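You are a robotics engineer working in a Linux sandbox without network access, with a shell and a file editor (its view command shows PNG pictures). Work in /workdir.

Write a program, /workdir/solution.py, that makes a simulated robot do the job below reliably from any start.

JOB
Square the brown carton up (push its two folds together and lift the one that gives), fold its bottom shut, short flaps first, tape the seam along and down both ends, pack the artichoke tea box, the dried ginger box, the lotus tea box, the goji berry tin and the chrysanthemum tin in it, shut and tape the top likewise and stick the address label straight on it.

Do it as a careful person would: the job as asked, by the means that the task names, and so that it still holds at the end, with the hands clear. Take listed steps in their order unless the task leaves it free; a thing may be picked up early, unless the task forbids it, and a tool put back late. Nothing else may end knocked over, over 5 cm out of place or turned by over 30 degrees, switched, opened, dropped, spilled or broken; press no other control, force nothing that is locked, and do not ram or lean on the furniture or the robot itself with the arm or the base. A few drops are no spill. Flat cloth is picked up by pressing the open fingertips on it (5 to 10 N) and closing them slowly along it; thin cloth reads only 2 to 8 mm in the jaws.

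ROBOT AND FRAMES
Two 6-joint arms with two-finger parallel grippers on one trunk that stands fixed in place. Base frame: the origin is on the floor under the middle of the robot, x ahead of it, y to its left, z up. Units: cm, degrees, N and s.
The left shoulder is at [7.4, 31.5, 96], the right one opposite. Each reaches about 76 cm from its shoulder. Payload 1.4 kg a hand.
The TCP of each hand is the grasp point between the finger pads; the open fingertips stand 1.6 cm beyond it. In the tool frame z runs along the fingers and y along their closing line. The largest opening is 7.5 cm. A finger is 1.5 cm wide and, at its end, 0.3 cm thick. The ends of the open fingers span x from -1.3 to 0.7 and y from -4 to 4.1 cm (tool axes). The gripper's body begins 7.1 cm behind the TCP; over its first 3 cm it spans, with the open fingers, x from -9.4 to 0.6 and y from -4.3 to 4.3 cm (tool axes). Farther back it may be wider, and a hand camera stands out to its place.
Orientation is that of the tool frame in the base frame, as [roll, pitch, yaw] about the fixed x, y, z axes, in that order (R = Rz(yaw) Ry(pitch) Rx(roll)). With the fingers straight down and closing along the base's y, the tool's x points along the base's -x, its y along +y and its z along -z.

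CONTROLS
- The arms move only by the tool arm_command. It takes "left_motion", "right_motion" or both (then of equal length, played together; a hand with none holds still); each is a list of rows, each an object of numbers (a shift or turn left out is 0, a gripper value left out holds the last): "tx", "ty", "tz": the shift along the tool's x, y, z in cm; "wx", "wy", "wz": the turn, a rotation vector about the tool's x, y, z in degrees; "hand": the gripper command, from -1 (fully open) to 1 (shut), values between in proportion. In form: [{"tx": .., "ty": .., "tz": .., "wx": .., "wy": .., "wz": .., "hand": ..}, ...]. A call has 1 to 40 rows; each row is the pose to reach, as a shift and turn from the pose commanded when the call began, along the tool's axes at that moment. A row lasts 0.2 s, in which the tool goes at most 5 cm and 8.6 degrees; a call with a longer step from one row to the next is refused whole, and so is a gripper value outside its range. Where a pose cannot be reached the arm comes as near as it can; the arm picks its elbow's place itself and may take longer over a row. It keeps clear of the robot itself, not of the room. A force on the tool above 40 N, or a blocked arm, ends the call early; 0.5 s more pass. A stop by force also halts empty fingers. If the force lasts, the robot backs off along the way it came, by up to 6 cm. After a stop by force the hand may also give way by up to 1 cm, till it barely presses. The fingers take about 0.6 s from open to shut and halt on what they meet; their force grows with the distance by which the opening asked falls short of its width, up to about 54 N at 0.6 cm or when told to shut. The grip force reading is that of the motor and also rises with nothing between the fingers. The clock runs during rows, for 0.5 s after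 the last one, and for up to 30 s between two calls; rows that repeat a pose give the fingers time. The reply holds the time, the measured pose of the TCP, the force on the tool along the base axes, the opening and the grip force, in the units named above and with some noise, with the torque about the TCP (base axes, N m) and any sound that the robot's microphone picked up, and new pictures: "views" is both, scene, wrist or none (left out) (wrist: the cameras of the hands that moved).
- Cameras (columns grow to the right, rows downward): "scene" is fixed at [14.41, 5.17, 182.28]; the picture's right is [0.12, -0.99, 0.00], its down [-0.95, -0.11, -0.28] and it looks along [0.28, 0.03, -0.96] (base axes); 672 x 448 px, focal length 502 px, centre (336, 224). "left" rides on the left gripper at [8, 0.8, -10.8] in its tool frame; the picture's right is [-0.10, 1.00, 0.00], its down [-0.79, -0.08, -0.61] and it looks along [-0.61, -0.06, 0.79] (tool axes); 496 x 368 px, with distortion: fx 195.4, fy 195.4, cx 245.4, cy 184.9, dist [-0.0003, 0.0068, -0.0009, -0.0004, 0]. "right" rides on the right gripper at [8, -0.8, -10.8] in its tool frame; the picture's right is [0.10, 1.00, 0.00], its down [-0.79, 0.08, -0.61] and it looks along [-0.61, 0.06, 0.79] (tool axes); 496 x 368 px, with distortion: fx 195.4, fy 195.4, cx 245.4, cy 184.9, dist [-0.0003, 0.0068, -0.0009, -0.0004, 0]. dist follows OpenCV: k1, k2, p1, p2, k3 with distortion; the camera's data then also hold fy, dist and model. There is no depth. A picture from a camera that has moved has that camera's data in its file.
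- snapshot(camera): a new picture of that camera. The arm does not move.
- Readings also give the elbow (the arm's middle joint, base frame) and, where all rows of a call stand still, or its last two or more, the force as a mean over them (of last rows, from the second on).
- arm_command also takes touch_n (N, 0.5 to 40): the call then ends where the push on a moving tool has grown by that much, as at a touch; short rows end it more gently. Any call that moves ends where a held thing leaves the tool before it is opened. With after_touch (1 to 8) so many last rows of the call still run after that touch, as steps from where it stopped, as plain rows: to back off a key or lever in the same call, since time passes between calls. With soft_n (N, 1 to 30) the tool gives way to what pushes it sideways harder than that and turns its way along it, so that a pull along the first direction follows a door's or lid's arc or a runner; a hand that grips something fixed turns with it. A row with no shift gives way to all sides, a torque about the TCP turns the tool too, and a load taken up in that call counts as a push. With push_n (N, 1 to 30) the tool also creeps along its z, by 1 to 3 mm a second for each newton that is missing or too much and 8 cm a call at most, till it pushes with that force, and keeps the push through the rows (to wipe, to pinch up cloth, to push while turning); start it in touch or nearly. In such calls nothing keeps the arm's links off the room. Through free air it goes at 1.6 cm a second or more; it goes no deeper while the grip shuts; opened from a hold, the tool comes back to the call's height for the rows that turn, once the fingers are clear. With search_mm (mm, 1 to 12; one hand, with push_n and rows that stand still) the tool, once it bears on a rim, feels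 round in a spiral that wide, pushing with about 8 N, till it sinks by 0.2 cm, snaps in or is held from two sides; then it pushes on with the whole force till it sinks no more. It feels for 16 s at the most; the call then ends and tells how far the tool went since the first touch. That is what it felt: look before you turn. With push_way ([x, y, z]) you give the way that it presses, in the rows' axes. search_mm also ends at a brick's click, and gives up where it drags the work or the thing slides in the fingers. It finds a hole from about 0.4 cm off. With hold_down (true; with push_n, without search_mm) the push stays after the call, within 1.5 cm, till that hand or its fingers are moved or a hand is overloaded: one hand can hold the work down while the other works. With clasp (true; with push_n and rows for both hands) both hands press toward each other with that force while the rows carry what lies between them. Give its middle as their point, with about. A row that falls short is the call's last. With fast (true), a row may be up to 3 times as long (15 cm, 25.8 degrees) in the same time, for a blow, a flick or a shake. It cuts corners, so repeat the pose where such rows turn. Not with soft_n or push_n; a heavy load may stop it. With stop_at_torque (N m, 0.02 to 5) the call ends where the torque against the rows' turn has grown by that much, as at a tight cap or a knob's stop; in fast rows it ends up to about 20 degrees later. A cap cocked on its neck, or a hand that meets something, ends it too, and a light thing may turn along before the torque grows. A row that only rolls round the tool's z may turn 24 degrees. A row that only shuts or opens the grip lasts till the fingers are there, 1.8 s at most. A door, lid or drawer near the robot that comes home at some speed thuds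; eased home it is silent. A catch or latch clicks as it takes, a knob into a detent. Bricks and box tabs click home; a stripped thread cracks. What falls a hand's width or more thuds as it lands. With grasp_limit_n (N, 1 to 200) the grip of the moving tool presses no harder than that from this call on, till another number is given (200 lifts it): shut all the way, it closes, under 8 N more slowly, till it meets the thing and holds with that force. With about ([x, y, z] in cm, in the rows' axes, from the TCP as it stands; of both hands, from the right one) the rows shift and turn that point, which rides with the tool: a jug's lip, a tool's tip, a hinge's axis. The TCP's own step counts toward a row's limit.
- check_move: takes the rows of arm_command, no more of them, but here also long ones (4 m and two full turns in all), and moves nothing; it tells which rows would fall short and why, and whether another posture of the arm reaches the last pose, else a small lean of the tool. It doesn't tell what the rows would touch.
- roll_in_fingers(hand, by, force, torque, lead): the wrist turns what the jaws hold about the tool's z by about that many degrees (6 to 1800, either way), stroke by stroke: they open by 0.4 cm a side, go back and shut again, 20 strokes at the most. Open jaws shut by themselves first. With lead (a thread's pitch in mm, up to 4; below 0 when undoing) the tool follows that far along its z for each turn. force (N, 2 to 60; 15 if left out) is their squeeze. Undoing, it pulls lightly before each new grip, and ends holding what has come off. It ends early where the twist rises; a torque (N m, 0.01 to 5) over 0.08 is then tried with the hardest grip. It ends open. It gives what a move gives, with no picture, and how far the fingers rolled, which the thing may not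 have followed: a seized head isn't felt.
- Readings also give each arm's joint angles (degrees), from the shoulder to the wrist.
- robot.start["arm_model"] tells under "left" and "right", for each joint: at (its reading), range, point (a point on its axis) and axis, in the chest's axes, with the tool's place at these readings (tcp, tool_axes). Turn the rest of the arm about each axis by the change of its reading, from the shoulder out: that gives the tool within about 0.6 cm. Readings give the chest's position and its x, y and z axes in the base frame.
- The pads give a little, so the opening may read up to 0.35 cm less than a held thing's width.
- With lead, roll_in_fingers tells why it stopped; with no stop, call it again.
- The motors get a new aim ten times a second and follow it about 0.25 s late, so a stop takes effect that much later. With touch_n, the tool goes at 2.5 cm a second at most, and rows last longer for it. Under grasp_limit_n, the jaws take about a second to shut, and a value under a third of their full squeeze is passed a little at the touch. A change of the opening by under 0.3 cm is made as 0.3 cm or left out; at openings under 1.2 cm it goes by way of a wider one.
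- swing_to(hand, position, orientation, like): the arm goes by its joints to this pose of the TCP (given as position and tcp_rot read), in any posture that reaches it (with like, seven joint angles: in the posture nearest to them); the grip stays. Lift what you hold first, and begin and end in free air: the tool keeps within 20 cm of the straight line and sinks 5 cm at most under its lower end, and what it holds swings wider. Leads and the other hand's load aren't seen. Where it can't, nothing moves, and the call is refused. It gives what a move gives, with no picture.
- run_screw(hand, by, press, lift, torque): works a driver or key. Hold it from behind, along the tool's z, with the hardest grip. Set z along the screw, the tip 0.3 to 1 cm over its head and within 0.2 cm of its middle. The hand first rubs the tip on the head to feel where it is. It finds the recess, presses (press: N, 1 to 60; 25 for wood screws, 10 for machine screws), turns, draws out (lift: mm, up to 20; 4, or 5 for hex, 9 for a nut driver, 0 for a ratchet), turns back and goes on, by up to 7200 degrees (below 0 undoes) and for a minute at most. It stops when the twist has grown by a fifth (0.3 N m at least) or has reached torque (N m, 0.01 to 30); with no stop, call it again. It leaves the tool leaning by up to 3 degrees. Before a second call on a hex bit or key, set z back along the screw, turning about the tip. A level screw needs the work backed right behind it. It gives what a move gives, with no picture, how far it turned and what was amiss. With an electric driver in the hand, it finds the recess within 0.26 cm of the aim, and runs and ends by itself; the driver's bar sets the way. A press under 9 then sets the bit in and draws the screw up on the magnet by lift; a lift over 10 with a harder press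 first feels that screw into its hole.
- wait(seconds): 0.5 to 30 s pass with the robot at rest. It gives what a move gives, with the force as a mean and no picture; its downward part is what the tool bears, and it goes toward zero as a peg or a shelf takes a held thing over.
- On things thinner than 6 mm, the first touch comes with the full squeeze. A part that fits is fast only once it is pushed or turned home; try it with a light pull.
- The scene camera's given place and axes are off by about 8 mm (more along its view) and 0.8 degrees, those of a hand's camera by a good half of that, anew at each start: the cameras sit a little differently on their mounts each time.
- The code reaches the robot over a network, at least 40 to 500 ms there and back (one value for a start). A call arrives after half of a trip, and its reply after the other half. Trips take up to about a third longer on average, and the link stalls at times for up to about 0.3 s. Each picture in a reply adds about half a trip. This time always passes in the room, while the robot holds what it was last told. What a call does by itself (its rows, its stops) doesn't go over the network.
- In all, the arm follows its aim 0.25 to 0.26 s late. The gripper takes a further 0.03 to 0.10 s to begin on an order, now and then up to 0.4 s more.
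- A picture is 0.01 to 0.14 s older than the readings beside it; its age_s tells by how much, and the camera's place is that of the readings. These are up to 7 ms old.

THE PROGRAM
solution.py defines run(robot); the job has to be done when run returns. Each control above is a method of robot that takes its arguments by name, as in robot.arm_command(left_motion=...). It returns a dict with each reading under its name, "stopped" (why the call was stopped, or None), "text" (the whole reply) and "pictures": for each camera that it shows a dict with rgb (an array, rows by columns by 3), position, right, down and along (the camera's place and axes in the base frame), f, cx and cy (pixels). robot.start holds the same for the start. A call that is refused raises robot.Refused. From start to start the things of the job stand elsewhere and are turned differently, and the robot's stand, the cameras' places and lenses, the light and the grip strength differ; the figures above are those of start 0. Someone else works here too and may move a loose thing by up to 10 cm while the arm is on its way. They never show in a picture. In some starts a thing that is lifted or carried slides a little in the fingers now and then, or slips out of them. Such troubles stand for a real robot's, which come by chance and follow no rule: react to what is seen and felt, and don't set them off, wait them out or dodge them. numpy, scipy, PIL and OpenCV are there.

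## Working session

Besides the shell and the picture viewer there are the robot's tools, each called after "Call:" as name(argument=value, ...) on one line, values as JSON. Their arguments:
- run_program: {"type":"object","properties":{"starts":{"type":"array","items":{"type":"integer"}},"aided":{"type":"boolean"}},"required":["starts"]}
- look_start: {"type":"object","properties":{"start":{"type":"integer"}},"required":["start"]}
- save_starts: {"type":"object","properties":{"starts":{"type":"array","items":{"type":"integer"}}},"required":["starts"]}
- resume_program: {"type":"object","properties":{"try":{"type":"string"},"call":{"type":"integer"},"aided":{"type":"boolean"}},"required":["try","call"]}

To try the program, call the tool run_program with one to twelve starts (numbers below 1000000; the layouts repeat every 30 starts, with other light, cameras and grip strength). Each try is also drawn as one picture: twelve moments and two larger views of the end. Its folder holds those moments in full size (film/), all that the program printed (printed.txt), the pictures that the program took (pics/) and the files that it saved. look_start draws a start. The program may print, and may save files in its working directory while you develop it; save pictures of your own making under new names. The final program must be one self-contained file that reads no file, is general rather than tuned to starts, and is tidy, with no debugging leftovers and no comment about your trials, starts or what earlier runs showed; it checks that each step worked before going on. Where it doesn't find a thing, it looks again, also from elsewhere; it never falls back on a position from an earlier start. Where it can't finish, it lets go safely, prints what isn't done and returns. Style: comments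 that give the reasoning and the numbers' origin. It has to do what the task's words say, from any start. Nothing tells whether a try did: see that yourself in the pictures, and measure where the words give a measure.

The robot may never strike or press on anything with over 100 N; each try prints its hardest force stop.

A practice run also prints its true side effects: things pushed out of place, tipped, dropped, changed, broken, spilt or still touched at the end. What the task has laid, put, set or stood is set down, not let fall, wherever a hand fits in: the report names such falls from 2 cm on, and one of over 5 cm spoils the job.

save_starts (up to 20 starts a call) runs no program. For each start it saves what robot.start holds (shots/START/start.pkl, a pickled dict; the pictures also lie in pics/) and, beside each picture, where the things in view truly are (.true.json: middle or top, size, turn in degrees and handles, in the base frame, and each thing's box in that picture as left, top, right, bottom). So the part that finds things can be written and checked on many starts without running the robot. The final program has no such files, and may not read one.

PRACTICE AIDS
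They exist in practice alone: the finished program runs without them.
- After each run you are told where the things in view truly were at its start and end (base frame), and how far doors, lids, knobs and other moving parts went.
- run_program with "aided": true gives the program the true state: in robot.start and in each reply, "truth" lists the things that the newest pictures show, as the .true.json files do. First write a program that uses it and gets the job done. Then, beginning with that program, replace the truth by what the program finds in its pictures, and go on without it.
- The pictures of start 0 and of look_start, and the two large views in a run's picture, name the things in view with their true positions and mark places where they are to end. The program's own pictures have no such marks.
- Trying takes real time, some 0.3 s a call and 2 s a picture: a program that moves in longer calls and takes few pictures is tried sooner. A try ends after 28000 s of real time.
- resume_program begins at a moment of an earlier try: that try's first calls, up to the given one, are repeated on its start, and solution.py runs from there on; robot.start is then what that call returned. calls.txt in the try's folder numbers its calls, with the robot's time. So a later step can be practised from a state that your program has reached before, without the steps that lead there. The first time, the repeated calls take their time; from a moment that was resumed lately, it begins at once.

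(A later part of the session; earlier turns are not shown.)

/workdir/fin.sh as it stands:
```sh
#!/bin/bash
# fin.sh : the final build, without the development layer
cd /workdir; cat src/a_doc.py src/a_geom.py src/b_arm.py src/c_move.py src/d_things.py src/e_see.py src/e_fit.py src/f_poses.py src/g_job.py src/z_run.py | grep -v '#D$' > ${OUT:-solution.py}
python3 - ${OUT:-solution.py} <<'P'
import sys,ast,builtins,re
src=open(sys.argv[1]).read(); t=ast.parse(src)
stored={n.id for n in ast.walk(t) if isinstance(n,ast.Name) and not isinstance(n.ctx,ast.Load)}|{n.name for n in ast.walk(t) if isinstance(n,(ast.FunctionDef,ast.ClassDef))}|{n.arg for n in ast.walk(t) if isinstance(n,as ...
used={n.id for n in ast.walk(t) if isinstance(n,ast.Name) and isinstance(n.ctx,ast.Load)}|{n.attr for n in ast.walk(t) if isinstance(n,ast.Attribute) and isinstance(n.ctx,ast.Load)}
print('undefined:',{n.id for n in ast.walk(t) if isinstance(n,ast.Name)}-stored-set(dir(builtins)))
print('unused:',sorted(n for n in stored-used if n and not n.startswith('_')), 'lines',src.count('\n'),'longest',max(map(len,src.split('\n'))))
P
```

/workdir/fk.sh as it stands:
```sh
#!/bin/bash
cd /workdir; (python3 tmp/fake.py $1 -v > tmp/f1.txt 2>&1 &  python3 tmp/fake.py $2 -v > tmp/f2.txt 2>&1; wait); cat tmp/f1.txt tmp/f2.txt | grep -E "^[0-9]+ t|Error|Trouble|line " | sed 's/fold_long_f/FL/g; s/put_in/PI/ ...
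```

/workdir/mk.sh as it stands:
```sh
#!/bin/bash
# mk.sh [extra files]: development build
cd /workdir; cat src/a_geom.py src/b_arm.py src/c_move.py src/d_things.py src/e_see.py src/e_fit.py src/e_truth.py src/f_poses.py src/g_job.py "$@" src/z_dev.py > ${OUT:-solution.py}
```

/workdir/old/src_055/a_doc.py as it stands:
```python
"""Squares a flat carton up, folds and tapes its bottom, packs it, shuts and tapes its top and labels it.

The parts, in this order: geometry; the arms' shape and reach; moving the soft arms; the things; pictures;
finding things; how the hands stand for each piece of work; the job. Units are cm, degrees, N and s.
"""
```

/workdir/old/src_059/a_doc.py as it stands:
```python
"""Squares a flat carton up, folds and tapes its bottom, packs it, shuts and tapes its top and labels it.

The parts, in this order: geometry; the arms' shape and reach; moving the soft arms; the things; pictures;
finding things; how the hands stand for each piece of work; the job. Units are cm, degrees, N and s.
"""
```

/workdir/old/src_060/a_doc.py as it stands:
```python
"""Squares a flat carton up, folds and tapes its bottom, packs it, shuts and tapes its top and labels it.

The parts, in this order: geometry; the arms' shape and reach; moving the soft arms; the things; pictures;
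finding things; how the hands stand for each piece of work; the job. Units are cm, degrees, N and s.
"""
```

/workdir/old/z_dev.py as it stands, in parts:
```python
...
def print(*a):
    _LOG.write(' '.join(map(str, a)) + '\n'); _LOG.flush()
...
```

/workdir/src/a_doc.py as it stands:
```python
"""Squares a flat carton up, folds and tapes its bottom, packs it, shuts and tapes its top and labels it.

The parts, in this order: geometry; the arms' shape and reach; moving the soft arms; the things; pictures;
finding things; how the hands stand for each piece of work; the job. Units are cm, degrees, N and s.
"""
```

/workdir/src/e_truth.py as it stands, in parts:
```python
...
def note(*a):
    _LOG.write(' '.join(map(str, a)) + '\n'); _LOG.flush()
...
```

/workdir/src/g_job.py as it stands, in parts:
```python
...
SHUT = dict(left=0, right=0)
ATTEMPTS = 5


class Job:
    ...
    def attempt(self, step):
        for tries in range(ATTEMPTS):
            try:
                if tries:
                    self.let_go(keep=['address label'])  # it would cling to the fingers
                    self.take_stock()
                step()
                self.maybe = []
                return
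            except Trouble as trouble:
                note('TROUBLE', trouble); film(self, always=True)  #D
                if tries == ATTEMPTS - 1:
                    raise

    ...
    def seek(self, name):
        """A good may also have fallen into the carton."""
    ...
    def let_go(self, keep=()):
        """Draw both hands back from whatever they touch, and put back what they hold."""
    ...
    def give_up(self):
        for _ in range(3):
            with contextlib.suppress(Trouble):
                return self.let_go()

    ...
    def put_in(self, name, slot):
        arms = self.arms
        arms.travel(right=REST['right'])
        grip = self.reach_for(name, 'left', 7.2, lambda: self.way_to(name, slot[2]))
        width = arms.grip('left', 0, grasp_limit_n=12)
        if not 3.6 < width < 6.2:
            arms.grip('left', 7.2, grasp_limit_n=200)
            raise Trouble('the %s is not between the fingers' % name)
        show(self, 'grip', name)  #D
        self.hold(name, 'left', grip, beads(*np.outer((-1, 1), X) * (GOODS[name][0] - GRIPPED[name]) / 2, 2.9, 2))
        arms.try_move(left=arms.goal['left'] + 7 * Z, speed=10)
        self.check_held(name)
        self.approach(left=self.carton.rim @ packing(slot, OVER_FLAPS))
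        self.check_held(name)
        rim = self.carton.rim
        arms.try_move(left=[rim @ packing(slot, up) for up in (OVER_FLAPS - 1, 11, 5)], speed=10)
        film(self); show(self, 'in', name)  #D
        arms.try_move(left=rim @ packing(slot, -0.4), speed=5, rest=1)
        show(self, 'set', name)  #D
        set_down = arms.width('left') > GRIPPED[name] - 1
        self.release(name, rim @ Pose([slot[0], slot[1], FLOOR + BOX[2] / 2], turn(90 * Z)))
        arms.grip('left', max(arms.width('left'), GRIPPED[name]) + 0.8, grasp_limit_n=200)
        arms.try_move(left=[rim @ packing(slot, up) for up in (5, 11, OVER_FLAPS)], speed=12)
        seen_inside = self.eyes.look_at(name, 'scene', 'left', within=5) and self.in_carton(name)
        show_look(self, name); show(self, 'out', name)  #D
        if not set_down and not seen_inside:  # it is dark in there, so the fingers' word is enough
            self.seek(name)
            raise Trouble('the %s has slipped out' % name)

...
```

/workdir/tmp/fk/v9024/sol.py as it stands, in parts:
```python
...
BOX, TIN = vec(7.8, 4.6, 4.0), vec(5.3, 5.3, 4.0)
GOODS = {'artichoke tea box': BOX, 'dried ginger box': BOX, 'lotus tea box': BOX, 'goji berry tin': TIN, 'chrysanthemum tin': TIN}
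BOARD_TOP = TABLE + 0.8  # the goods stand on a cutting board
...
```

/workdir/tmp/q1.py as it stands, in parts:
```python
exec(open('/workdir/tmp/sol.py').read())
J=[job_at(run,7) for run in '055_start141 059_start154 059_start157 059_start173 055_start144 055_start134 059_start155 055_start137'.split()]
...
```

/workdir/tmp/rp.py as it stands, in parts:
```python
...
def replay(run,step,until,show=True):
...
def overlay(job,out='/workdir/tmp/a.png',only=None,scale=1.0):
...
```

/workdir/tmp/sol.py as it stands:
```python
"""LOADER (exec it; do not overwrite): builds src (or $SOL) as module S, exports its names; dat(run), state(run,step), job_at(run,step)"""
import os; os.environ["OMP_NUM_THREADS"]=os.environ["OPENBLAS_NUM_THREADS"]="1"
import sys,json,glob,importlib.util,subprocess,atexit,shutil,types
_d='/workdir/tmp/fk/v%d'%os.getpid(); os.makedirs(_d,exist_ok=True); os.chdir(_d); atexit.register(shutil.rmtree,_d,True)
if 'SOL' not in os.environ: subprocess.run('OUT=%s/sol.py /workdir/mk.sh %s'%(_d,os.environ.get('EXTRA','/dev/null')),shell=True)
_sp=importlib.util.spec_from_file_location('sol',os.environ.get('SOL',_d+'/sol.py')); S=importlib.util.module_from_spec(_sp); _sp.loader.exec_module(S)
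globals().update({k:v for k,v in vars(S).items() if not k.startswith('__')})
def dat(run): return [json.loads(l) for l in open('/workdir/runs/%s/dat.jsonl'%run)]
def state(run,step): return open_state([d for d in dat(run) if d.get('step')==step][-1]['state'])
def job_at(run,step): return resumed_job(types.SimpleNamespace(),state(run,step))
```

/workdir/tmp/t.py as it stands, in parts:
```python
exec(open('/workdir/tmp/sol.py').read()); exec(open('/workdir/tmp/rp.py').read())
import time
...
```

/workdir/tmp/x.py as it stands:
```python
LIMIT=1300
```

```bash
cd /workdir; python3 - <<'P'
def sub(f,a,b,n=1):
    s=open(f).read(); assert s.count(a)==n,(f,a,s.count(a)); open(f,'w').write(s.replace(a,b))
sub('src/g_job.py',"""so the fingers' word is enough
            self.seek(name)""","""so the fingers' word is enough
            self.world.fallen.add(name)
            self.seek(name)""")
P
grep -n "^== " runs/060_start189/log.txt | sed -n 8,13p; ./mk.sh tmp/x.py; cat > tmp/t1.py <<'P'
exec(open('/workdir/tmp/sol.py').read()); exec(open('/workdir/tmp/rp.py').read())
import sys
job=replay('060_start189',int(sys.argv[1]),int(sys.argv[2]),show=False)
print(''.join(l for l in open('log.txt') if 'lotus' in l or 'TROUBLE' in l), job.world.on_end)
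overlay(job,only=['lotus tea box'])
P
S=$(awk '/^== /{s=$2} /slipped/{print s; exit}' runs/060_start189/log.txt); echo step $S; timeout 500 python3 tmp/t1.py $S 282 2>&1 | cut -c1-150 | tail -14
```

```text
111:== 7 packing: call 250, clock 393, cpu 63.3
168:== 8 packing: call 386, clock 559, cpu 115.0
179:== 9 packing: call 408, clock 594, cpu 120.0
190:== 10 packing: call 429, clock 624, cpu 125.4
201:== 11 packing: call 451, clock 657, cpu 130.2
212:== 12 folding the top shut: call 473, clock 692, cpu 135.1
step 7
grasp lotus tea box [180   0] ease 0.5
254  see lotus  q0.79/64 1/3 (51.0 31.4 76.8 90.6) D(-0.8 0.1 0.0 -0.6)
257  see lotus  q0.91/57  (51.0 31.4 76.8 91.3) D(-0.8 0.1 0.0 -1.3)
TROUBLE a thing has slipped out of the fingers
grasp lotus tea box [180   0] ease 0.6
274  see lotus  q0.84/56 3/4 (50.1 27.3 76.8 106.8) D(-0.6 0.1 1.9 10.2)
278  see lotus  q0.87/35  (50.2 27.4 76.8 106.5) D(-0.7 0.0 1.9 10.5)
grasp lotus tea box [180 -10] ease 0.0
 {'lotus tea box'}
```

View /workdir/tmp/a.png

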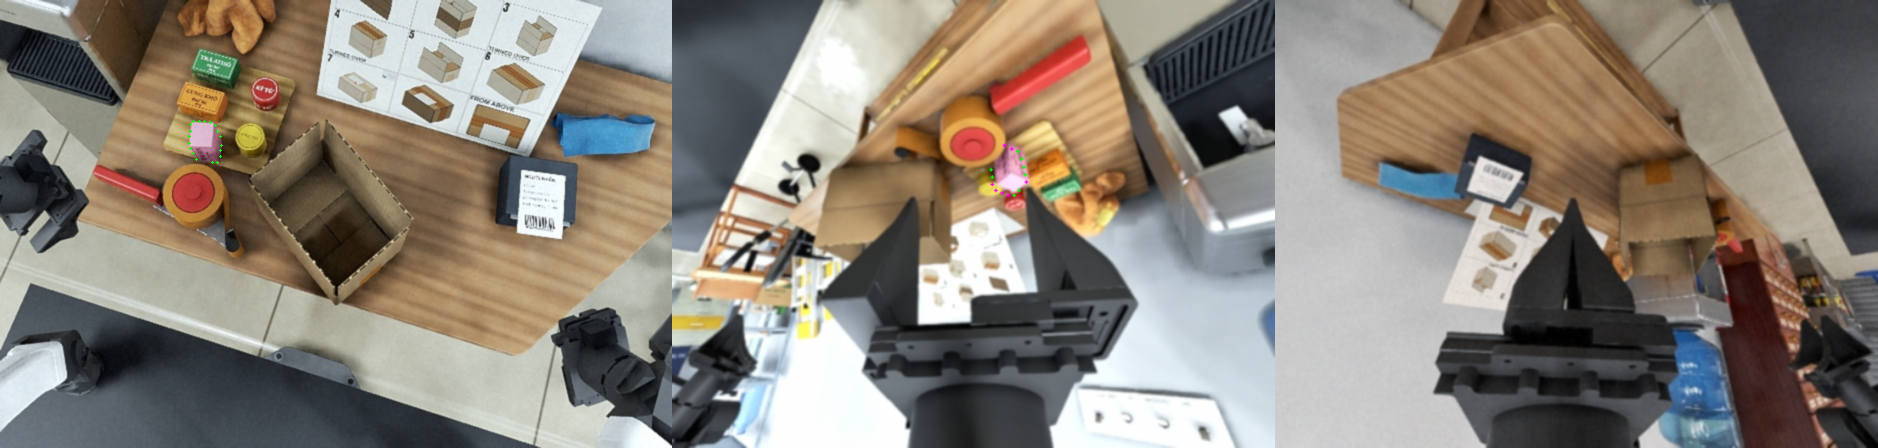

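```bash
cd /workdir; grep -n "def attempt" -A16 src/g_job.py; cat src/z_run.py; python3 - <<'P'
def sub(f,a,b,n=1):
    s=open(f).read(); assert s.count(a)==n,(f,a,s.count(a)); open(f,'w').write(s.replace(a,b))
sub('src/g_job.py',"ATTEMPTS = 5\n","ATTEMPTS = 5\nMISHAPS = (Trouble, ValueError, IndexError)  # the last two come of a picture in which there is nothing to fit\n")
sub('src/g_job.py',"            except Trouble as trouble:\n","            except MISHAPS:\n                import sys, traceback; trouble = sys.exc_info()[1]; isinstance(trouble, Trouble) or note(traceback.format_exc()[-900:])  #D\n")
sub('src/g_job.py',"with contextlib.suppress(Trouble):\n                return self.let_go()","with contextlib.suppress(*MISHAPS):\n                return self.let_go()")
sub('src/z_run.py',"except Trouble as trouble:","except MISHAPS as trouble:")
P
./mk.sh tmp/x.py; timeout 560 ./fk.sh 7:9 19:21 220 2>&1 | tail -8 | cut -c1-220
```

```text
43:    def attempt(self, step):
44-        for tries in range(ATTEMPTS):
45-            try:
46-                if tries:
47-                    self.let_go(keep=['address label'])  # it would cling to the fingers
48-                    self.take_stock()
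49-                step()
50-                self.maybe = []
51-                return
52-            except Trouble as trouble:
53-                note('TROUBLE', trouble); film(self, always=True)  #D
54-                if tries == ATTEMPTS - 1:
55-                    raise
56-
57-    # ------------------------------------------------------------ looking
58-
59-    def survey(self):


def run(robot):
    job = Job(robot)
    steps = job.steps()
    for done, (_, step) in enumerate(steps):
        try:
            job.attempt(step)
        except Trouble as trouble:
            job.give_up()
            print('Stopped, as %s. Not done: %s.' % (trouble, ', '.join(dict.fromkeys(name for name, _ in steps[done:]))))
            return
    print('The carton is packed, taped and labelled.')
7 t774 E 0.2 0.7 0.8 1.0 1.4 0.8 1.0 G 4.2, 4.9 0.7 2.0 1.0 2.2 1.6 4.2, 4.9 2.6 approachT:r.24x84x5=0.2 PF:l.11x11x6=-0.1 PF:r.24x84x5=0.2 PF:r.11x8x0=-0.4 PF:r.12x12x8=-0.7 overbend:l.11x11x6=-0.1 overbend:l.5x5x4=0.1 
8 t789 E 2.9 3.0 0.8 1.0 1.9 0.8 1.0 G 4.4, 6.0 0.5 1.8 1.0 1.9 1.8 4.4, 6.0 5.9 run_gun:arms=0.9 brace:arms=0.9 reach_for:l.11x11x6=0.0 approachT:l.j4=3.8 reach_forT:l.j4=3.8 PI:l.5x5x4=-0.4 stick_label:arms=2.3
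19 t775 E 2.7 3.0 0.8 1.0 1.8 0.8 1.0 G 4.7, 6.2 0.8 1.7 1.0 2.0 1.7 4.7, 6.2 2.9 run_gun:arms=0.9 brace:arms=0.9 reach_for:l.11x11x6=0.3 reach_for:l.8x5x4=0.4 approachT:l.j4=3.8 PI:l.5x5x4=-0.3 stick_label:arms=2.3
20 t791 E 2.1 1.8 0.8 1.0 1.9 0.8 1.0 G 5.2, 5.4 0.7 2.0 0.9 2.1 1.5 5.2, 5.4 5.1 run_gun:arms=0.9 brace:arms=0.9 reach_for:l.11x11x6=0.2 reach_for:l.8x5x4=0.4 reach_forT:l.j4=3.7 approachT:l.j4=3.8 PI:l.5x5x4=-0.3 stick
```

```bash
cd /workdir; ./fin.sh; cp -r src old/src_061; md5sum solution.py
```

```text
undefined: set()
unused: ['run'] lines 2386 longest 165
6e574cd8fe6d402d7017c47d67116180  solution.py
```

Call:
run_program(starts=[420,423,424,426,429,431,433,436,438,440,443,447])

```text
start 420: the program ran to its end; ended at 806 s after 447 calls; force stops 0; side effects: none; picture: runs/061_start420/film.png
truly, at the start (base frame, cm): brown carton middle [44.8, 3.5, 74.2], turned -79.0 degrees; artichoke tea box middle [65.2, 36.1, 76.8], turned -91.0 degrees; brown carton inside top [40.4, 2.6, 81.8], turned -79.0 degrees; dried ginger box middle [57.9, 36.2, 76.8], turned -91.0 degrees; lotus tea box middle [50.5, 36.3, 76.8], turned -91.0 degrees; goji berry tin middle [62.9, 25.4, 76.8], turned -91.0 degrees; chrysanthemum tin middle [52.9, 25.5, 76.8], turned -91.0 degrees; address label middle [55.8, -31.3, 81.5], turned -77.0 degrees; brown carton front bottom flap middle [36.1, 1.7, 74.2], turned to 0.0 degrees (shut 90.0, open 0.0); brown carton left bottom flap middle [35.8, 5.2, 74.8], turned to 0.0 degrees (shut 90.0, open 0.0); brown carton back bottom flap middle [39.0, -13.0, 75.1], turned to 0.0 degrees (shut 90.0, open 0.0); brown carton left wall middle [44.1, 6.9, 74.8], turned to 2.0 degrees (shut 90.0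, open 0.0); brown carton back wall middle [47.7, -11.2, 75.1], turned to 178.0 degrees (shut 90.0, open 0.0); brown carton left top flap middle [52.4, 8.6, 74.8], turned to 0.0 degrees (shut 90.0, open 0.0); brown carton front top flap middle [53.5, 5.2, 74.2], turned to 0.0 degrees (shut 90.0, open 0.0); red tape gun middle [39.3, 34.0, 76.9], turned -90.0 degrees
truly, at the end (base frame, cm): brown carton middle [48.4, -3.1, 79.2], turned -122.0 degrees; address label middle [44.3, -0.6, 84.5], turned -33.0 degrees; red tape gun middle [39.7, 34.6, 76.9], turned -90.0 degrees; brown carton right wall middle [36.0, -8.1, 79.2], turned to 92.4 degrees (shut 90.0, open 0.0); brown carton right top flap middle [38.2, -5.0, 83.9], turned to 90.0 degrees (shut 90.0, open 0.0); brown carton left top flap middle [45.9, 7.6, 83.9], turned to 90.0 degrees (shut 90.0, open 0.0); brown carton back top flap middle [39.0, 3.7, 84.3], turned to 90.2 degrees (shut 90.0, open 0.0); brown carton back wall middle [35.7, 5.7, 79.2], turned to 87.6 degrees (shut 90.0, open 0.0); brown carton left wall middle [48.0, 10.8, 79.2], turned to 92.4 degrees (shut 90.0, open 0.0); label feeder middle [58.3, -30.7, 77.7], turned -77.0 degrees; herb order board middle [58.0, 31.2, 74.4], turned -91.0 degrees; brown carton front top flap middle [45.1, -1.0, 84.3], turned to 90.3 degrees (shut 90.0, open 0.0)
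truly, parts that move: brown carton front bottom flap turns from 90 (shut) to 0 (open) degrees: 0 at the start, -0.7 to 90.3 on the way, 90 at the end; brown carton left bottom flap turns from 90 (shut) to 0 (open) degrees: 0 at the start, 0 to 125.2 on the way, 89.7 at the end; brown carton back bottom flap turns from 90 (shut) to 0 (open) degrees: 0 at the start, -21.9 to 90.3 on the way, 90 at the end; brown carton left wall turns from 90 (shut) to 0 (open) degrees: 2 at the start, 2 to 120.3 on the way, 92.4 at the end; brown carton back wall turns from 90 (shut) to 0 (open) degrees: 178 at the start, 45 to 178 on the way, 87.6 at the end; brown carton left top flap turns from 90 (shut) to 0 (open) degrees: 0 at the start, -3.6 to 128.4 on the way, 90 at the end; brown carton front top flap turns from 90 (shut) to 0 (open) degrees: 0 at the start, -17 to 90.3 on the way, 90.3 at the end; brown carton right bottom flap turns from 90 (shut) to 0 (open) degrees: -0 at the start, -0.6 to 129.2 on the way, 89.7 at the end
The carton is packed, taped and labelled.

start 423: the program ran to its end; ended at 1045 s after 554 calls; force stops 0; side effects: none; picture: runs/061_start423/film.png
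truly, at the start (base frame, cm): brown carton middle [41.8, 1.0, 74.2], turned -90.0 degrees; artichoke tea box middle [60.0, 31.5, 76.8], turned -90.0 degrees; brown carton inside top [37.3, 1.0, 81.8], turned -90.0 degrees; dried ginger box middle [52.6, 31.5, 76.8], turned -90.0 degrees; lotus tea box middle [45.2, 31.5, 76.8], turned -90.0 degrees; goji berry tin middle [57.8, 20.7, 76.8], turned -90.0 degrees; chrysanthemum tin middle [47.8, 20.7, 76.8], turned -90.0 degrees; address label middle [52.7, -31.5, 81.5], turned -90.0 degrees; brown carton right bottom flap middle [33.3, -17.5, 74.4], turned to -0.0 degrees (shut 90.0, open 0.0); label feeder middle [55.3, -31.5, 77.7], turned -90.0 degrees; brown carton back bottom flap middle [32.9, -14.0, 75.1], turned to 0.0 degrees (shut 90.0, open 0.0); red tape gun middle [34.3, 29.0, 76.9], turned -90.0 degrees; brown carton back wall middle [41.8, -14.0, 75.1], turned to 178.0 degrees (shut 90.0, open 0.0); brown carton back top flap middle [50.7, -14.0, 75.1], turned to 0.0 degrees (shut 90.0, open 0.0); water cooler cool paddle middle [59.3, 59.5, 80.1], turned to -0.0 degrees (shut 0.0, open 22.0)
truly, at the end (base frame, cm): brown carton middle [47.6, -0.1, 79.2], turned -119.0 degrees; address label middle [43.8, 2.7, 84.5], turned -31.0 degrees; red tape gun middle [34.4, 29.3, 76.9], turned -89.0 degrees; brown carton left top flap middle [44.5, 10.4, 83.9], turned to 90.0 degrees (shut 90.0, open 0.0); brown carton back top flap middle [37.8, 6.1, 84.3], turned to 90.2 degrees (shut 90.0, open 0.0); brown carton back wall middle [34.5, 7.9, 79.2], turned to 87.6 degrees (shut 90.0, open 0.0); label feeder middle [55.3, -31.5, 77.7], turned -90.0 degrees; brown carton left wall middle [46.5, 13.7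, 79.2], turned to 92.4 degrees (shut 90.0, open 0.0); brown carton right wall middle [35.6, -5.8, 79.2], turned to 92.4 degrees (shut 90.0, open 0.0); herb order board middle [52.8, 26.5, 74.4], turned -90.0 degrees; brown carton right top flap middle [37.6, -2.6, 83.9], turned to 90.0 degrees (shut 90.0, open 0.0); brown carton front top flap middle [44.2, 1.8, 84.3], turned to 90.3 degrees (shut 90.0, open 0.0)
truly, parts that move: brown carton right bottom flap turns from 90 (shut) to 0 (open) degrees: -0 at the start, -0 to 131 on the way, 89.8 at the end; brown carton back bottom flap turns from 90 (shut) to 0 (open) degrees: 0 at the start, -21.3 to 90.3 on the way, 90 at the end; brown carton back wall turns from 90 (shut) to 0 (open) degrees: 178 at the start, 45 to 178 on the way, 87.6 at the end; brown carton back top flap turns from 90 (shut) to 0 (open) degrees: 0 at the start, -1.1 to 90.3 on the way, 90.2 at the end; water cooler cool paddle turns from 0 (shut) to 22 (open) degrees: -0 at the start, -0 to -0 on the way, -0 at the end; brown carton left bottom flap turns from 90 (shut) to 0 (open) degrees: 0 at the start, 0 to 124.8 on the way, 89.7 at the end; brown carton right wall turns from 90 (shut) to 0 (open) degrees: 2 at the start, 2 to 135 on the way, 92.4 at the end; brown carton left wall turns from 90 (shut) to 0 (open) degrees: 2 at the start, 2 to 118.3 on the way, 92.4 at the end
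The carton is packed, taped and labelled.

start 424: the program ran to its end; ended at 793 s after 501 calls; force stops 0; side effects: none; picture: runs/061_start424/film.png
truly, at the start (base frame, cm): brown carton middle [33.2, 0.4, 74.2], turned -82.0 degrees; artichoke tea box middle [55.2, 30.5, 76.8], turned -88.0 degrees; brown carton inside top [28.8, -0.2, 81.8], turned -82.0 degrees; dried ginger box middle [47.8, 30.3, 76.8], turned -88.0 degrees; lotus tea box middle [40.4, 30.1, 76.8], turned -88.0 degrees; goji berry tin middle [53.3, 19.7, 76.8], turned -88.0 degrees; chrysanthemum tin middle [43.3, 19.4, 76.8], turned -88.0 degrees; address label middle [46.9, -31.6, 81.5], turned -98.0 degrees; brown carton front bottom flap middle [24.4, -0.8, 74.2], turned to 0.0 degrees (shut 90.0, open 0.0); brown carton left bottom flap middle [24.3, 2.7, 74.8], turned to 0.0 degrees (shut 90.0, open 0.0); brown carton back bottom flap middle [26.5, -15.7, 75.1], turned to 0.0 degrees (shut 90.0, open 0.0); brown carton left wall middle [32.7, 3.9, 74.8], turned to 2.0 degrees (shut 90.0, open 0.0); brown carton back wall middle [35.3, -14.4, 75.1], turned to 178.0 degrees (shut 90.0, open 0.0); brown carton front top flap middle [42.0, 1.7, 74.2], turned to 0.0 degrees (shut 90.0, open 0.0); brown carton left top flap middle [41.1, 5.1, 74.8], turned to 0.0 degrees (shut 90.0, open 0.0); brown carton back top flap middle [44.1, -13.2, 75.1], turned to 0.0 degrees (shut 90.0, open 0.0)
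truly, at the end (base frame, cm): brown carton middle [45.4, -0.7, 79.4], turned -117.0 degrees; address label middle [42.0, 1.3, 84.7], turned -28.0 degrees; red tape gun middle [29.6, 29.4, 76.9], turned -90.0 degrees; label feeder middle [49.5, -31.9, 77.7], turned -98.0 degrees; brown carton left top flap middle [41.7, 9.3, 84.3], turned to 90.0 degrees (shut 90.0, open 0.0); brown carton left wall middle [43.5, 12.8, 79.6], turned to 90.7 degrees (shut 90.0, open 0.0); brown carton right wall middle [33.5, -7.2, 79.2], turned to 90.7 degrees (shut 90.0, open 0.0); herb order board middle [48.3, 25.5, 74.4], turned -89.0 degrees; brown carton right top flap middle [35.2, -3.9, 84.0], turned to 90.0 degrees (shut 90.0, open 0.0); brown carton back top flap middle [35.1, 4.5, 84.5], turned to 90.2 degrees (shut 90.0, open 0.0); brown carton back wall middle [31.7, 6.3, 79.5], turned to 89.3 degrees (shut 90.0, open 0.0); brown carton front top flap middle [41.9, 0.9, 84.5], turned to 90.3 degrees (shut 90.0, open 0.0); water cooler cool paddle middle [54.3, 59.5, 80.1], turned to -0.0 degrees (shut 0.0, open 22.0)
truly, parts that move: brown carton front bottom flap turns from 90 (shut) to 0 (open) degrees: 0 at the start, 0 to 90.3 on the way, 90 at the end; brown carton left bottom flap turns from 90 (shut) to 0 (open) degrees: 0 at the start, 0 to 125.8 on the way, 89.7 at the end; brown carton back bottom flap turns from 90 (shut) to 0 (open) degrees: 0 at the start, -21.6 to 90.3 on the way, 90 at the end; brown carton left wall turns from 90 (shut) to 0 (open) degrees: 2 at the start, 2 to 114.4 on the way, 90.7 at the end; brown carton back wall turns from 90 (shut) to 0 (open) degrees: 178 at the start, 45 to 178 on the way, 89.3 at the end; brown carton front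 top flap turns from 90 (shut) to 0 (open) degrees: 0 at the start, -18.2 to 90.3 on the way, 90.3 at the end; brown carton left top flap turns from 90 (shut) to 0 (open) degrees: 0 at the start, -2.5 to 122.2 on the way, 90 at the end; brown carton back top flap turns from 90 (shut) to 0 (open) degrees: 0 at the start, -0.4 to 90.3 on the way, 90.2 at the end
The carton is packed, taped and labelled.

start 426: the program ran to its end; ended at 944 s after 483 calls; force stops 0; side effects: none; picture: runs/061_start426/film.png
truly, at the start (base frame, cm): brown carton middle [35.6, 7.3, 74.2], turned -83.0 degrees; artichoke tea box middle [55.0, 41.5, 76.8], turned -90.0 degrees; brown carton inside top [31.1, 6.8, 81.8], turned -83.0 degrees; dried ginger box middle [47.6, 41.5, 76.8], turned -90.0 degrees; lotus tea box middle [40.2, 41.5, 76.8], turned -90.0 degrees; goji berry tin middle [52.8, 30.7, 76.8], turned -90.0 degrees; chrysanthemum tin middle [42.8, 30.7, 76.8], turned -90.0 degrees; address label middle [45.5, -26.2, 81.5], turned -78.0 degrees; brown carton front bottom flap middle [26.7, 6.3, 74.2], turned to 0.0 degrees (shut 90.0, open 0.0); brown carton left bottom flap middle [26.7, 9.8, 74.8], turned to 0.0 degrees (shut 90.0, open 0.0); red tape gun middle [28.6, 40.5, 76.9], turned -91.0 degrees; brown carton left wall middle [35.2, 10.8, 74.8], turned to 2.0 degrees (shut 90.0, open 0.0); brown carton back bottom flap middle [28.5, -8.6, 75.1], turned to 0.0 degrees (shut 90.0, open 0.0); brown carton back wall middle [37.3, -7.6, 75.1], turned to 178.0 degrees (shut 90.0, open 0.0); brown carton left top flap middle [43.6, 11.8, 74.8], turned to 0.0 degrees (shut 90.0, open 0.0); brown carton front top flap middle [44.4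, 8.3, 74.2], turned to 0.0 degrees (shut 90.0, open 0.0)
truly, at the end (base frame, cm): brown carton middle [47.3, -1.0, 79.2], turned -115.0 degrees; address label middle [43.1, 1.4, 84.5], turned -24.0 degrees; red tape gun middle [29.2, 40.7, 76.9], turned -91.0 degrees; herb order board middle [47.8, 36.5, 74.4], turned -90.0 degrees; label feeder middle [48.1, -25.6, 77.7], turned -78.0 degrees; brown carton left top flap middle [43.4, 9.3, 83.9], turned to 90.0 degrees (shut 90.0, open 0.0); brown carton left wall middle [45.1, 12.7, 79.2], turned to 92.4 degrees (shut 90.0, open 0.0); brown carton back top flap middle [37.1, 4.4, 84.3], turned to 90.2 degrees (shut 90.0, open 0.0); brown carton right wall middle [35.8, -7.6, 79.2], turned to 92.4 degrees (shut 90.0, open 0.0); brown carton back wall middle [33.6, 6.0, 79.2], turned to 87.6 degrees (shut 90.0, open 0.0); brown carton right top flap middle [37.5, -4.2, 83.9], turned to 90.0 degrees (shut 90.0, open 0.0); brown carton front top flap middle [43.8, 0.6, 84.3], turned to 90.3 degrees (shut 90.0, open 0.0)
truly, parts that move: brown carton front bottom flap turns from 90 (shut) to 0 (open) degrees: 0 at the start, 0 to 90.3 on the way, 90 at the end; brown carton left bottom flap turns from 90 (shut) to 0 (open) degrees: 0 at the start, -0.2 to 131.9 on the way, 89.7 at the end; brown carton left wall turns from 90 (shut) to 0 (open) degrees: 2 at the start, 2 to 113.1 on the way, 92.4 at the end; brown carton back bottom flap turns from 90 (shut) to 0 (open) degrees: 0 at the start, -21.3 to 90.3 on the way, 90 at the end; brown carton back wall turns from 90 (shut) to 0 (open) degrees: 178 at the start, 45 to 178 on the way, 87.6 at the end; brown carton left top flap turns from 90 (shut) to 0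 (open) degrees: 0 at the start, -2.5 to 128.7 on the way, 90 at the end; brown carton front top flap turns from 90 (shut) to 0 (open) degrees: 0 at the start, -18.9 to 90.3 on the way, 90.3 at the end; brown carton right bottom flap turns from 90 (shut) to 0 (open) degrees: -0 at the start, -0 to 131.4 on the way, 89.7 at the end
The carton is packed, taped and labelled.

start 429: the program ran to its end; ended at 881 s after 483 calls; force stops 0; side effects: none; picture: runs/061_start429/film.png
truly, at the start (base frame, cm): brown carton middle [42.3, -1.0, 74.2], turned -78.0 degrees; artichoke tea box middle [65.0, 31.5, 76.8], turned -90.0 degrees; brown carton inside top [38.0, -1.9, 81.8], turned -78.0 degrees; dried ginger box middle [57.6, 31.5, 76.8], turned -90.0 degrees; lotus tea box middle [50.2, 31.5, 76.8], turned -90.0 degrees; goji berry tin middle [62.8, 20.7, 76.8], turned -90.0 degrees; chrysanthemum tin middle [52.8, 20.7, 76.8], turned -90.0 degrees; address label middle [55.1, -32.7, 81.5], turned -81.0 degrees; brown carton left bottom flap middle [33.3, 0.7, 74.8], turned to 0.0 degrees (shut 90.0, open 0.0); brown carton front bottom flap middle [33.6, -2.8, 74.2], turned to 0.0 degrees (shut 90.0, open 0.0); brown carton left wall middle [41.6, 2.5, 74.8], turned to 2.0 degrees (shut 90.0, open 0.0); brown carton back bottom flap middle [36.7, -17.5, 75.1], turned to 0.0 degrees (shut 90.0, open 0.0); brown carton back wall middle [45.4, -15.6, 75.1], turned to 178.0 degrees (shut 90.0, open 0.0); brown carton left top flap middle [49.9, 4.2, 74.8], turned to 0.0 degrees (shut 90.0, open 0.0); brown carton front top flap middle [51.0, 0.8, 74.2], turned to 0.0 degrees (shut 90.0, open 0.0); brown carton back top flap middle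 [54.1, -13.8, 75.1], turned to 0.0 degrees (shut 90.0, open 0.0)
truly, at the end (base frame, cm): brown carton middle [47.6, -4.0, 79.2], turned -124.0 degrees; address label middle [44.0, -0.9, 84.5], turned -34.0 degrees; red tape gun middle [39.7, 29.2, 76.9], turned -90.0 degrees; brown carton right wall middle [35.1, -8.8, 79.2], turned to 92.4 degrees (shut 90.0, open 0.0); brown carton right top flap middle [37.4, -5.7, 83.9], turned to 90.0 degrees (shut 90.0, open 0.0); brown carton left top flap middle [45.3, 6.7, 83.9], turned to 90.0 degrees (shut 90.0, open 0.0); brown carton back top flap middle [38.3, 2.9, 84.3], turned to 90.2 degrees (shut 90.0, open 0.0); brown carton back wall middle [35.1, 5.0, 79.2], turned to 87.6 degrees (shut 90.0, open 0.0); label feeder middle [57.6, -32.3, 77.7], turned -81.0 degrees; brown carton left wall middle [47.6, 9.8, 79.2], turned to 92.4 degrees (shut 90.0, open 0.0); brown carton front top flap middle [44.4, -1.9, 84.3], turned to 90.3 degrees (shut 90.0, open 0.0); herb order board middle [57.8, 26.5, 74.4], turned -90.0 degrees
truly, parts that move: brown carton left bottom flap turns from 90 (shut) to 0 (open) degrees: 0 at the start, 0 to 124.4 on the way, 89.7 at the end; brown carton front bottom flap turns from 90 (shut) to 0 (open) degrees: 0 at the start, -0.7 to 90.3 on the way, 90 at the end; brown carton left wall turns from 90 (shut) to 0 (open) degrees: 2 at the start, 2 to 111 on the way, 92.4 at the end; brown carton back bottom flap turns from 90 (shut) to 0 (open) degrees: 0 at the start, -22 to 90.3 on the way, 90 at the end; brown carton back wall turns from 90 (shut) to 0 (open) degrees: 178 at the start, 45 to 178 on the way, 87.6 at the end; brown carton left top flap turns from 90 (shut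) to 0 (open) degrees: 0 at the start, -2.3 to 125.1 on the way, 90 at the end; brown carton front top flap turns from 90 (shut) to 0 (open) degrees: 0 at the start, -18.3 to 90.3 on the way, 90.3 at the end; brown carton back top flap turns from 90 (shut) to 0 (open) degrees: 0 at the start, -1.2 to 90.3 on the way, 90.2 at the end
The carton is packed, taped and labelled.

start 431: the program ran to its end; ended at 874 s after 456 calls; force stops 0; side effects: none; picture: runs/061_start431/film.png
truly, at the start (base frame, cm): brown carton middle [44.3, 10.1, 74.2], turned -81.0 degrees; artichoke tea box middle [65.0, 41.5, 76.8], turned -90.0 degrees; brown carton inside top [39.9, 9.4, 81.8], turned -81.0 degrees; dried ginger box middle [57.6, 41.5, 76.8], turned -90.0 degrees; lotus tea box middle [50.2, 41.5, 76.8], turned -90.0 degrees; goji berry tin middle [62.8, 30.7, 76.8], turned -90.0 degrees; chrysanthemum tin middle [52.8, 30.7, 76.8], turned -90.0 degrees; address label middle [52.4, -26.5, 81.5], turned -69.0 degrees; red tape gun middle [39.3, 39.0, 76.9], turned -90.0 degrees; brown carton back bottom flap middle [37.9, -6.1, 75.1], turned to 0.0 degrees (shut 90.0, open 0.0); brown carton front bottom flap middle [35.5, 8.7, 74.2], turned to 0.0 degrees (shut 90.0, open 0.0); brown carton left bottom flap middle [35.4, 12.2, 74.8], turned to 0.0 degrees (shut 90.0, open 0.0); brown carton back wall middle [46.7, -4.7, 75.1], turned to 178.0 degrees (shut 90.0, open 0.0); brown carton left wall middle [43.8, 13.6, 74.8], turned to 2.0 degrees (shut 90.0, open 0.0); herb order board middle [57.8, 36.5, 74.4], turned -90.0 degrees; brown carton back top flap middle [55.5, -3.3, 75.1], turned to 0.0 degrees (shut 90.0, open 0.0)
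truly, at the end (base frame, cm): brown carton middle [48.9, 1.2, 79.2], turned -120.0 degrees; address label middle [45.1, 3.9, 84.5], turned -30.0 degrees; red tape gun middle [39.7, 39.5, 76.9], turned -89.0 degrees; brown carton left top flap middle [46.0, 11.8, 83.9], turned to 90.0 degrees (shut 90.0, open 0.0); brown carton back top flap middle [39.2, 7.6, 84.3], turned to 90.2 degrees (shut 90.0, open 0.0); brown carton back wall middle [35.9, 9.5, 79.2], turned to 87.6 degrees (shut 90.0, open 0.0); label feeder middle [54.8, -25.5, 77.7], turned -69.0 degrees; brown carton left wall middle [48.0, 15.0, 79.2], turned to 92.4 degrees (shut 90.0, open 0.0); brown carton right wall middle [36.7, -4.3, 79.2], turned to 92.4 degrees (shut 90.0, open 0.0); brown carton right top flap middle [38.8, -1.1, 83.9], turned to 90.0 degrees (shut 90.0, open 0.0); herb order board middle [57.8, 36.5, 74.4], turned -90.0 degrees; brown carton front top flap middle [45.6, 3.1, 84.3], turned to 90.3 degrees (shut 90.0, open 0.0)
truly, parts that move: brown carton back bottom flap turns from 90 (shut) to 0 (open) degrees: 0 at the start, -20.6 to 90.3 on the way, 90 at the end; brown carton front bottom flap turns from 90 (shut) to 0 (open) degrees: 0 at the start, -0.7 to 90.3 on the way, 90 at the end; brown carton left bottom flap turns from 90 (shut) to 0 (open) degrees: 0 at the start, 0 to 127 on the way, 89.7 at the end; brown carton back wall turns from 90 (shut) to 0 (open) degrees: 178 at the start, 45 to 178 on the way, 87.6 at the end; brown carton left wall turns from 90 (shut) to 0 (open) degrees: 2 at the start, 2 to 96.3 on the way, 92.4 at the end; brown carton back top flap turns from 90 (shut) to 0 (open) degrees: 0 at the start, -0.3 to 90.3 on the way, 90.2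 at the end; brown carton left top flap turns from 90 (shut) to 0 (open) degrees: 0 at the start, -3.3 to 125.7 on the way, 90 at the end; brown carton right bottom flap turns from 90 (shut) to 0 (open) degrees: -0 at the start, -0 to 131.2 on the way, 89.7 at the end
The carton is packed, taped and labelled.

start 433: the program ran to its end; ended at 760 s after 463 calls; force stops 0; side effects: none; picture: runs/061_start433/film.png
truly, at the start (base frame, cm): brown carton middle [31.6, 4.8, 74.2], turned -83.0 degrees; artichoke tea box middle [55.3, 35.0, 76.8], turned -91.0 degrees; brown carton inside top [27.2, 4.2, 81.8], turned -83.0 degrees; dried ginger box middle [47.9, 35.1, 76.8], turned -91.0 degrees; lotus tea box middle [40.5, 35.2, 76.8], turned -91.0 degrees; goji berry tin middle [52.9, 24.3, 76.8], turned -91.0 degrees; chrysanthemum tin middle [42.9, 24.4, 76.8], turned -91.0 degrees; address label middle [45.8, -30.6, 81.5], turned -83.0 degrees; red tape gun middle [29.3, 34.0, 76.9], turned -90.0 degrees; brown carton front bottom flap middle [22.8, 3.7, 74.2], turned to 0.0 degrees (shut 90.0, open 0.0); brown carton back bottom flap middle [24.7, -11.2, 75.1], turned to 0.0 degrees (shut 90.0, open 0.0); brown carton back wall middle [33.5, -10.1, 75.1], turned to 178.0 degrees (shut 90.0, open 0.0); brown carton left bottom flap middle [22.7, 7.2, 74.8], turned to 0.0 degrees (shut 90.0, open 0.0); brown carton left wall middle [31.2, 8.3, 74.8], turned to 2.0 degrees (shut 90.0, open 0.0); herb order board middle [48.0, 30.1, 74.4], turned -91.0 degrees; brown carton front top flap middle [40.4, 5.9, 74.2], turned to 0.0 degrees (shut 90.0, open 0.0)
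truly, at the end (base frame, cm): brown carton middle [45.1, 4.3, 79.3], turned -115.0 degrees; address label middle [41.0, 6.2, 84.6], turned -23.0 degrees; red tape gun middle [30.0, 34.5, 76.9], turned -89.0 degrees; brown carton left top flap middle [41.4, 14.2, 84.1], turned to 90.0 degrees (shut 90.0, open 0.0); label feeder middle [48.4, -30.3, 77.7], turned -83.0 degrees; brown carton back top flap middle [34.7, 9.2, 84.4], turned to 90.2 degrees (shut 90.0, open 0.0); brown carton left wall middle [43.0, 17.7, 79.5], turned to 89.9 degrees (shut 90.0, open 0.0); brown carton back wall middle [31.3, 10.9, 79.4], turned to 90.1 degrees (shut 90.0, open 0.0); herb order board middle [48.1, 30.2, 74.4], turned -91.0 degrees; brown carton front top flap middle [41.7, 5.9, 84.4], turned to 90.3 degrees (shut 90.0, open 0.0); brown carton right top flap middle [35.0, 0.9, 84.0], turned to 90.0 degrees (shut 90.0, open 0.0); brown carton right wall middle [33.4, -2.5, 79.2], turned to 89.9 degrees (shut 90.0, open 0.0)
truly, parts that move: brown carton front bottom flap turns from 90 (shut) to 0 (open) degrees: 0 at the start, -0.8 to 90.3 on the way, 90 at the end; brown carton back bottom flap turns from 90 (shut) to 0 (open) degrees: 0 at the start, -20.9 to 90.3 on the way, 90 at the end; brown carton back wall turns from 90 (shut) to 0 (open) degrees: 178 at the start, 45 to 178 on the way, 90.1 at the end; brown carton left bottom flap turns from 90 (shut) to 0 (open) degrees: 0 at the start, 0 to 127.2 on the way, 89.7 at the end; brown carton left wall turns from 90 (shut) to 0 (open) degrees: 2 at the start, 2 to 118.5 on the way, 89.9 at the end; brown carton front top flap turns from 90 (shut) to 0 (open) degrees: 0 at the start, -18.1 to 90.3 on the way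, 90.3 at the end; brown carton left top flap turns from 90 (shut) to 0 (open) degrees: 0 at the start, -2.5 to 129.2 on the way, 90 at the end; brown carton right bottom flap turns from 90 (shut) to 0 (open) degrees: -0 at the start, -0 to 131 on the way, 89.7 at the end
The carton is packed, taped and labelled.

start 436: the program ran to its end; ended at 963 s after 456 calls; force stops 0; side effects: none; picture: runs/061_start436/film.png
truly, at the start (base frame, cm): brown carton middle [46.8, 11.0, 74.2], turned -90.0 degrees; artichoke tea box middle [65.0, 41.5, 76.8], turned -90.0 degrees; brown carton inside top [42.3, 11.0, 81.8], turned -90.0 degrees; dried ginger box middle [57.6, 41.5, 76.8], turned -90.0 degrees; lotus tea box middle [50.2, 41.5, 76.8], turned -90.0 degrees; goji berry tin middle [62.8, 30.7, 76.8], turned -90.0 degrees; chrysanthemum tin middle [52.8, 30.7, 76.8], turned -90.0 degrees; address label middle [57.7, -21.5, 81.5], turned -90.0 degrees; red tape gun middle [39.3, 39.0, 76.9], turned -90.0 degrees; brown carton back bottom flap middle [37.9, -4.0, 75.1], turned to 0.0 degrees (shut 90.0, open 0.0); brown carton front bottom flap middle [37.9, 11.0, 74.2], turned to 0.0 degrees (shut 90.0, open 0.0); brown carton left bottom flap middle [38.3, 14.5, 74.8], turned to 0.0 degrees (shut 90.0, open 0.0); brown carton back wall middle [46.8, -4.0, 75.1], turned to 178.0 degrees (shut 90.0, open 0.0); brown carton left wall middle [46.8, 14.5, 74.8], turned to 2.0 degrees (shut 90.0, open 0.0); herb order board middle [57.8, 36.5, 74.4], turned -90.0 degrees; brown carton back top flap middle [55.7, -4.0, 75.1], turned to 0.0 degrees (shut 90.0, open 0.0)
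truly, at the end (base frame, cm): brown carton middle [48.2, -0.4, 79.2], turned -122.0 degrees; address label middle [44.7, 2.5, 84.5], turned -32.0 degrees; red tape gun middle [39.7, 39.2, 76.9], turned -90.0 degrees; brown carton back top flap middle [38.8, 6.3, 84.3], turned to 90.2 degrees (shut 90.0, open 0.0); brown carton left top flap middle [45.6, 10.3, 83.9], turned to 90.0 degrees (shut 90.0, open 0.0); brown carton back wall middle [35.5, 8.3, 79.2], turned to 87.6 degrees (shut 90.0, open 0.0); brown carton left wall middle [47.8, 13.5, 79.2], turned to 92.4 degrees (shut 90.0, open 0.0); brown carton right wall middle [35.9, -5.5, 79.2], turned to 92.4 degrees (shut 90.0, open 0.0); brown carton right top flap middle [38.1, -2.3, 83.9], turned to 90.0 degrees (shut 90.0, open 0.0); herb order board middle [57.8, 36.5, 74.4], turned -90.0 degrees; brown carton front top flap middle [45.0, 1.7, 84.3], turned to 90.3 degrees (shut 90.0, open 0.0); label feeder middle [60.3, -21.5, 77.7], turned -90.0 degrees
truly, parts that move: brown carton back bottom flap turns from 90 (shut) to 0 (open) degrees: 0 at the start, -20.2 to 90.3 on the way, 90 at the end; brown carton front bottom flap turns from 90 (shut) to 0 (open) degrees: 0 at the start, -0.4 to 90.3 on the way, 90 at the end; brown carton left bottom flap turns from 90 (shut) to 0 (open) degrees: 0 at the start, 0 to 124.6 on the way, 89.7 at the end; brown carton back wall turns from 90 (shut) to 0 (open) degrees: 178 at the start, 45 to 178 on the way, 87.6 at the end; brown carton left wall turns from 90 (shut) to 0 (open) degrees: 2 at the start, 2 to 115 on the way, 92.4 at the end; brown carton back top flap turns from 90 (shut) to 0 (open) degrees: 0 at the start, -0.9 to 90.3 on the way, 90.2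 at the end; brown carton left top flap turns from 90 (shut) to 0 (open) degrees: 0 at the start, -3.6 to 105.9 on the way, 90 at the end; brown carton right bottom flap turns from 90 (shut) to 0 (open) degrees: -0 at the start, -0 to 131.8 on the way, 89.7 at the end
The carton is packed, taped and labelled.

start 438: the program ran to its end; ended at 842 s after 494 calls; force stops 0; side effects: none; picture: runs/061_start438/film.png
truly, at the start (base frame, cm): brown carton middle [48.4, -0.9, 74.2], turned -85.0 degrees; artichoke tea box middle [70.0, 31.5, 76.8], turned -90.0 degrees; brown carton inside top [44.0, -1.3, 81.8], turned -85.0 degrees; dried ginger box middle [62.6, 31.5, 76.8], turned -90.0 degrees; lotus tea box middle [55.2, 31.5, 76.8], turned -90.0 degrees; goji berry tin middle [67.8, 20.7, 76.8], turned -90.0 degrees; chrysanthemum tin middle [57.8, 20.7, 76.8], turned -90.0 degrees; address label middle [56.6, -35.2, 81.5], turned -116.0 degrees; red tape gun middle [44.3, 29.0, 76.9], turned -90.0 degrees; brown carton front bottom flap middle [39.6, -1.7, 74.2], turned to 0.0 degrees (shut 90.0, open 0.0); brown carton left bottom flap middle [39.7, 1.8, 74.8], turned to 0.0 degrees (shut 90.0, open 0.0); brown carton back bottom flap middle [40.9, -16.6, 75.1], turned to 0.0 degrees (shut 90.0, open 0.0); brown carton left wall middle [48.1, 2.6, 74.8], turned to 2.0 degrees (shut 90.0, open 0.0); brown carton back wall middle [49.8, -15.9, 75.1], turned to 178.0 degrees (shut 90.0, open 0.0); brown carton left top flap middle [56.6, 3.3, 74.8], turned to 0.0 degrees (shut 90.0, open 0.0); brown carton front top flap middle [57.3, -0.2, 74.2], turned to 0.0 degrees (shut 90.0, open 0.0)
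truly, at the end (base frame, cm): brown carton middle [51.7, -3.6, 79.2], turned -126.0 degrees; address label middle [48.2, -0.7, 84.5], turned -36.0 degrees; red tape gun middle [44.3, 29.3, 76.9], turned -89.0 degrees; brown carton right wall middle [39.1, -8.0, 79.2], turned to 92.4 degrees (shut 90.0, open 0.0); brown carton right top flap middle [41.5, -5.0, 83.9], turned to 90.0 degrees (shut 90.0, open 0.0); brown carton back wall middle [39.6, 5.8, 79.2], turned to 87.6 degrees (shut 90.0, open 0.0); label feeder middle [58.9, -36.3, 77.7], turned -116.0 degrees; brown carton back top flap middle [42.7, 3.6, 84.3], turned to 90.2 degrees (shut 90.0, open 0.0); brown carton left top flap middle [49.8, 7.2, 83.9], turned to 90.0 degrees (shut 90.0, open 0.0); brown carton left wall middle [52.2, 10.2, 79.2], turned to 92.4 degrees (shut 90.0, open 0.0); brown carton front top flap middle [48.6, -1.4, 84.3], turned to 90.3 degrees (shut 90.0, open 0.0)
truly, parts that move: brown carton front bottom flap turns from 90 (shut) to 0 (open) degrees: 0 at the start, -0.1 to 90.3 on the way, 90 at the end; brown carton left bottom flap turns from 90 (shut) to 0 (open) degrees: 0 at the start, 0 to 126.1 on the way, 89.7 at the end; brown carton back bottom flap turns from 90 (shut) to 0 (open) degrees: 0 at the start, -21.5 to 90.3 on the way, 90 at the end; brown carton left wall turns from 90 (shut) to 0 (open) degrees: 2 at the start, 2 to 92.6 on the way, 92.4 at the end; brown carton back wall turns from 90 (shut) to 0 (open) degrees: 178 at the start, 45 to 178 on the way, 87.6 at the end; brown carton left top flap turns from 90 (shut) to 0 (open) degrees: 0 at the start, -2.4 to 126.1 on the way, 90 at the end; brown carton front top flap turns from 90 (shut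) to 0 (open) degrees: 0 at the start, -17 to 90.3 on the way, 90.3 at the end; brown carton right bottom flap turns from 90 (shut) to 0 (open) degrees: -0 at the start, -0.1 to 130.4 on the way, 89.7 at the end
The carton is packed, taped and labelled.

start 440: the program ran to its end; ended at 829 s after 457 calls; force stops 0; side effects: none; picture: runs/061_start440/film.png
truly, at the start (base frame, cm): brown carton middle [40.3, -2.7, 74.2], turned -88.0 degrees; artichoke tea box middle [60.0, 31.5, 76.8], turned -90.0 degrees; brown carton inside top [35.9, -2.8, 81.8], turned -88.0 degrees; dried ginger box middle [52.6, 31.5, 76.8], turned -90.0 degrees; lotus tea box middle [45.2, 31.5, 76.8], turned -90.0 degrees; goji berry tin middle [57.8, 20.7, 76.8], turned -90.0 degrees; chrysanthemum tin middle [47.8, 20.7, 76.8], turned -90.0 degrees; address label middle [49.8, -36.2, 81.5], turned -78.0 degrees; red tape gun middle [33.8, 29.0, 76.9], turned -89.0 degrees; brown carton right bottom flap middle [32.5, -21.5, 74.4], turned to -0.0 degrees (shut 90.0, open 0.0); label feeder middle [52.3, -35.7, 77.7], turned -78.0 degrees; herb order board middle [52.8, 26.5, 74.4], turned -90.0 degrees; brown carton back bottom flap middle [32.0, -18.0, 75.1], turned to 0.0 degrees (shut 90.0, open 0.0); brown carton left bottom flap middle [31.7, 0.5, 74.8], turned to 0.0 degrees (shut 90.0, open 0.0); brown carton left wall middle [40.2, 0.8, 74.8], turned to 2.0 degrees (shut 90.0, open 0.0); brown carton back wall middle [40.8, -17.7, 75.1], turned to 178.0 degrees (shut 90.0, open 0.0)
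truly, at the end (base frame, cm): brown carton middle [47.8, -1.1, 79.2], turned -118.0 degrees; address label middle [44.1, 1.5, 84.5], turned -28.0 degrees; red tape gun middle [34.3, 29.5, 76.9], turned -88.0 degrees; label feeder middle [52.3, -35.7, 77.7], turned -78.0 degrees; brown carton left top flap middle [44.4, 9.4, 83.9], turned to 90.0 degrees (shut 90.0, open 0.0); brown carton right wall middle [35.9, -7.1, 79.2], turned to 92.4 degrees (shut 90.0, open 0.0); brown carton right top flap middle [37.9, -3.8, 83.9], turned to 90.0 degrees (shut 90.0, open 0.0); brown carton back top flap middle [37.8, 4.8, 84.3], turned to 90.2 degrees (shut 90.0, open 0.0); brown carton left wall middle [46.3, 12.7, 79.2], turned to 92.4 degrees (shut 90.0, open 0.0); brown carton back wall middle [34.5, 6.6, 79.2], turned to 87.6 degrees (shut 90.0, open 0.0); herb order board middle [52.8, 26.5, 74.4], turned -90.0 degrees; brown carton front top flap middle [44.4, 0.7, 84.3], turned to 90.3 degrees (shut 90.0, open 0.0)
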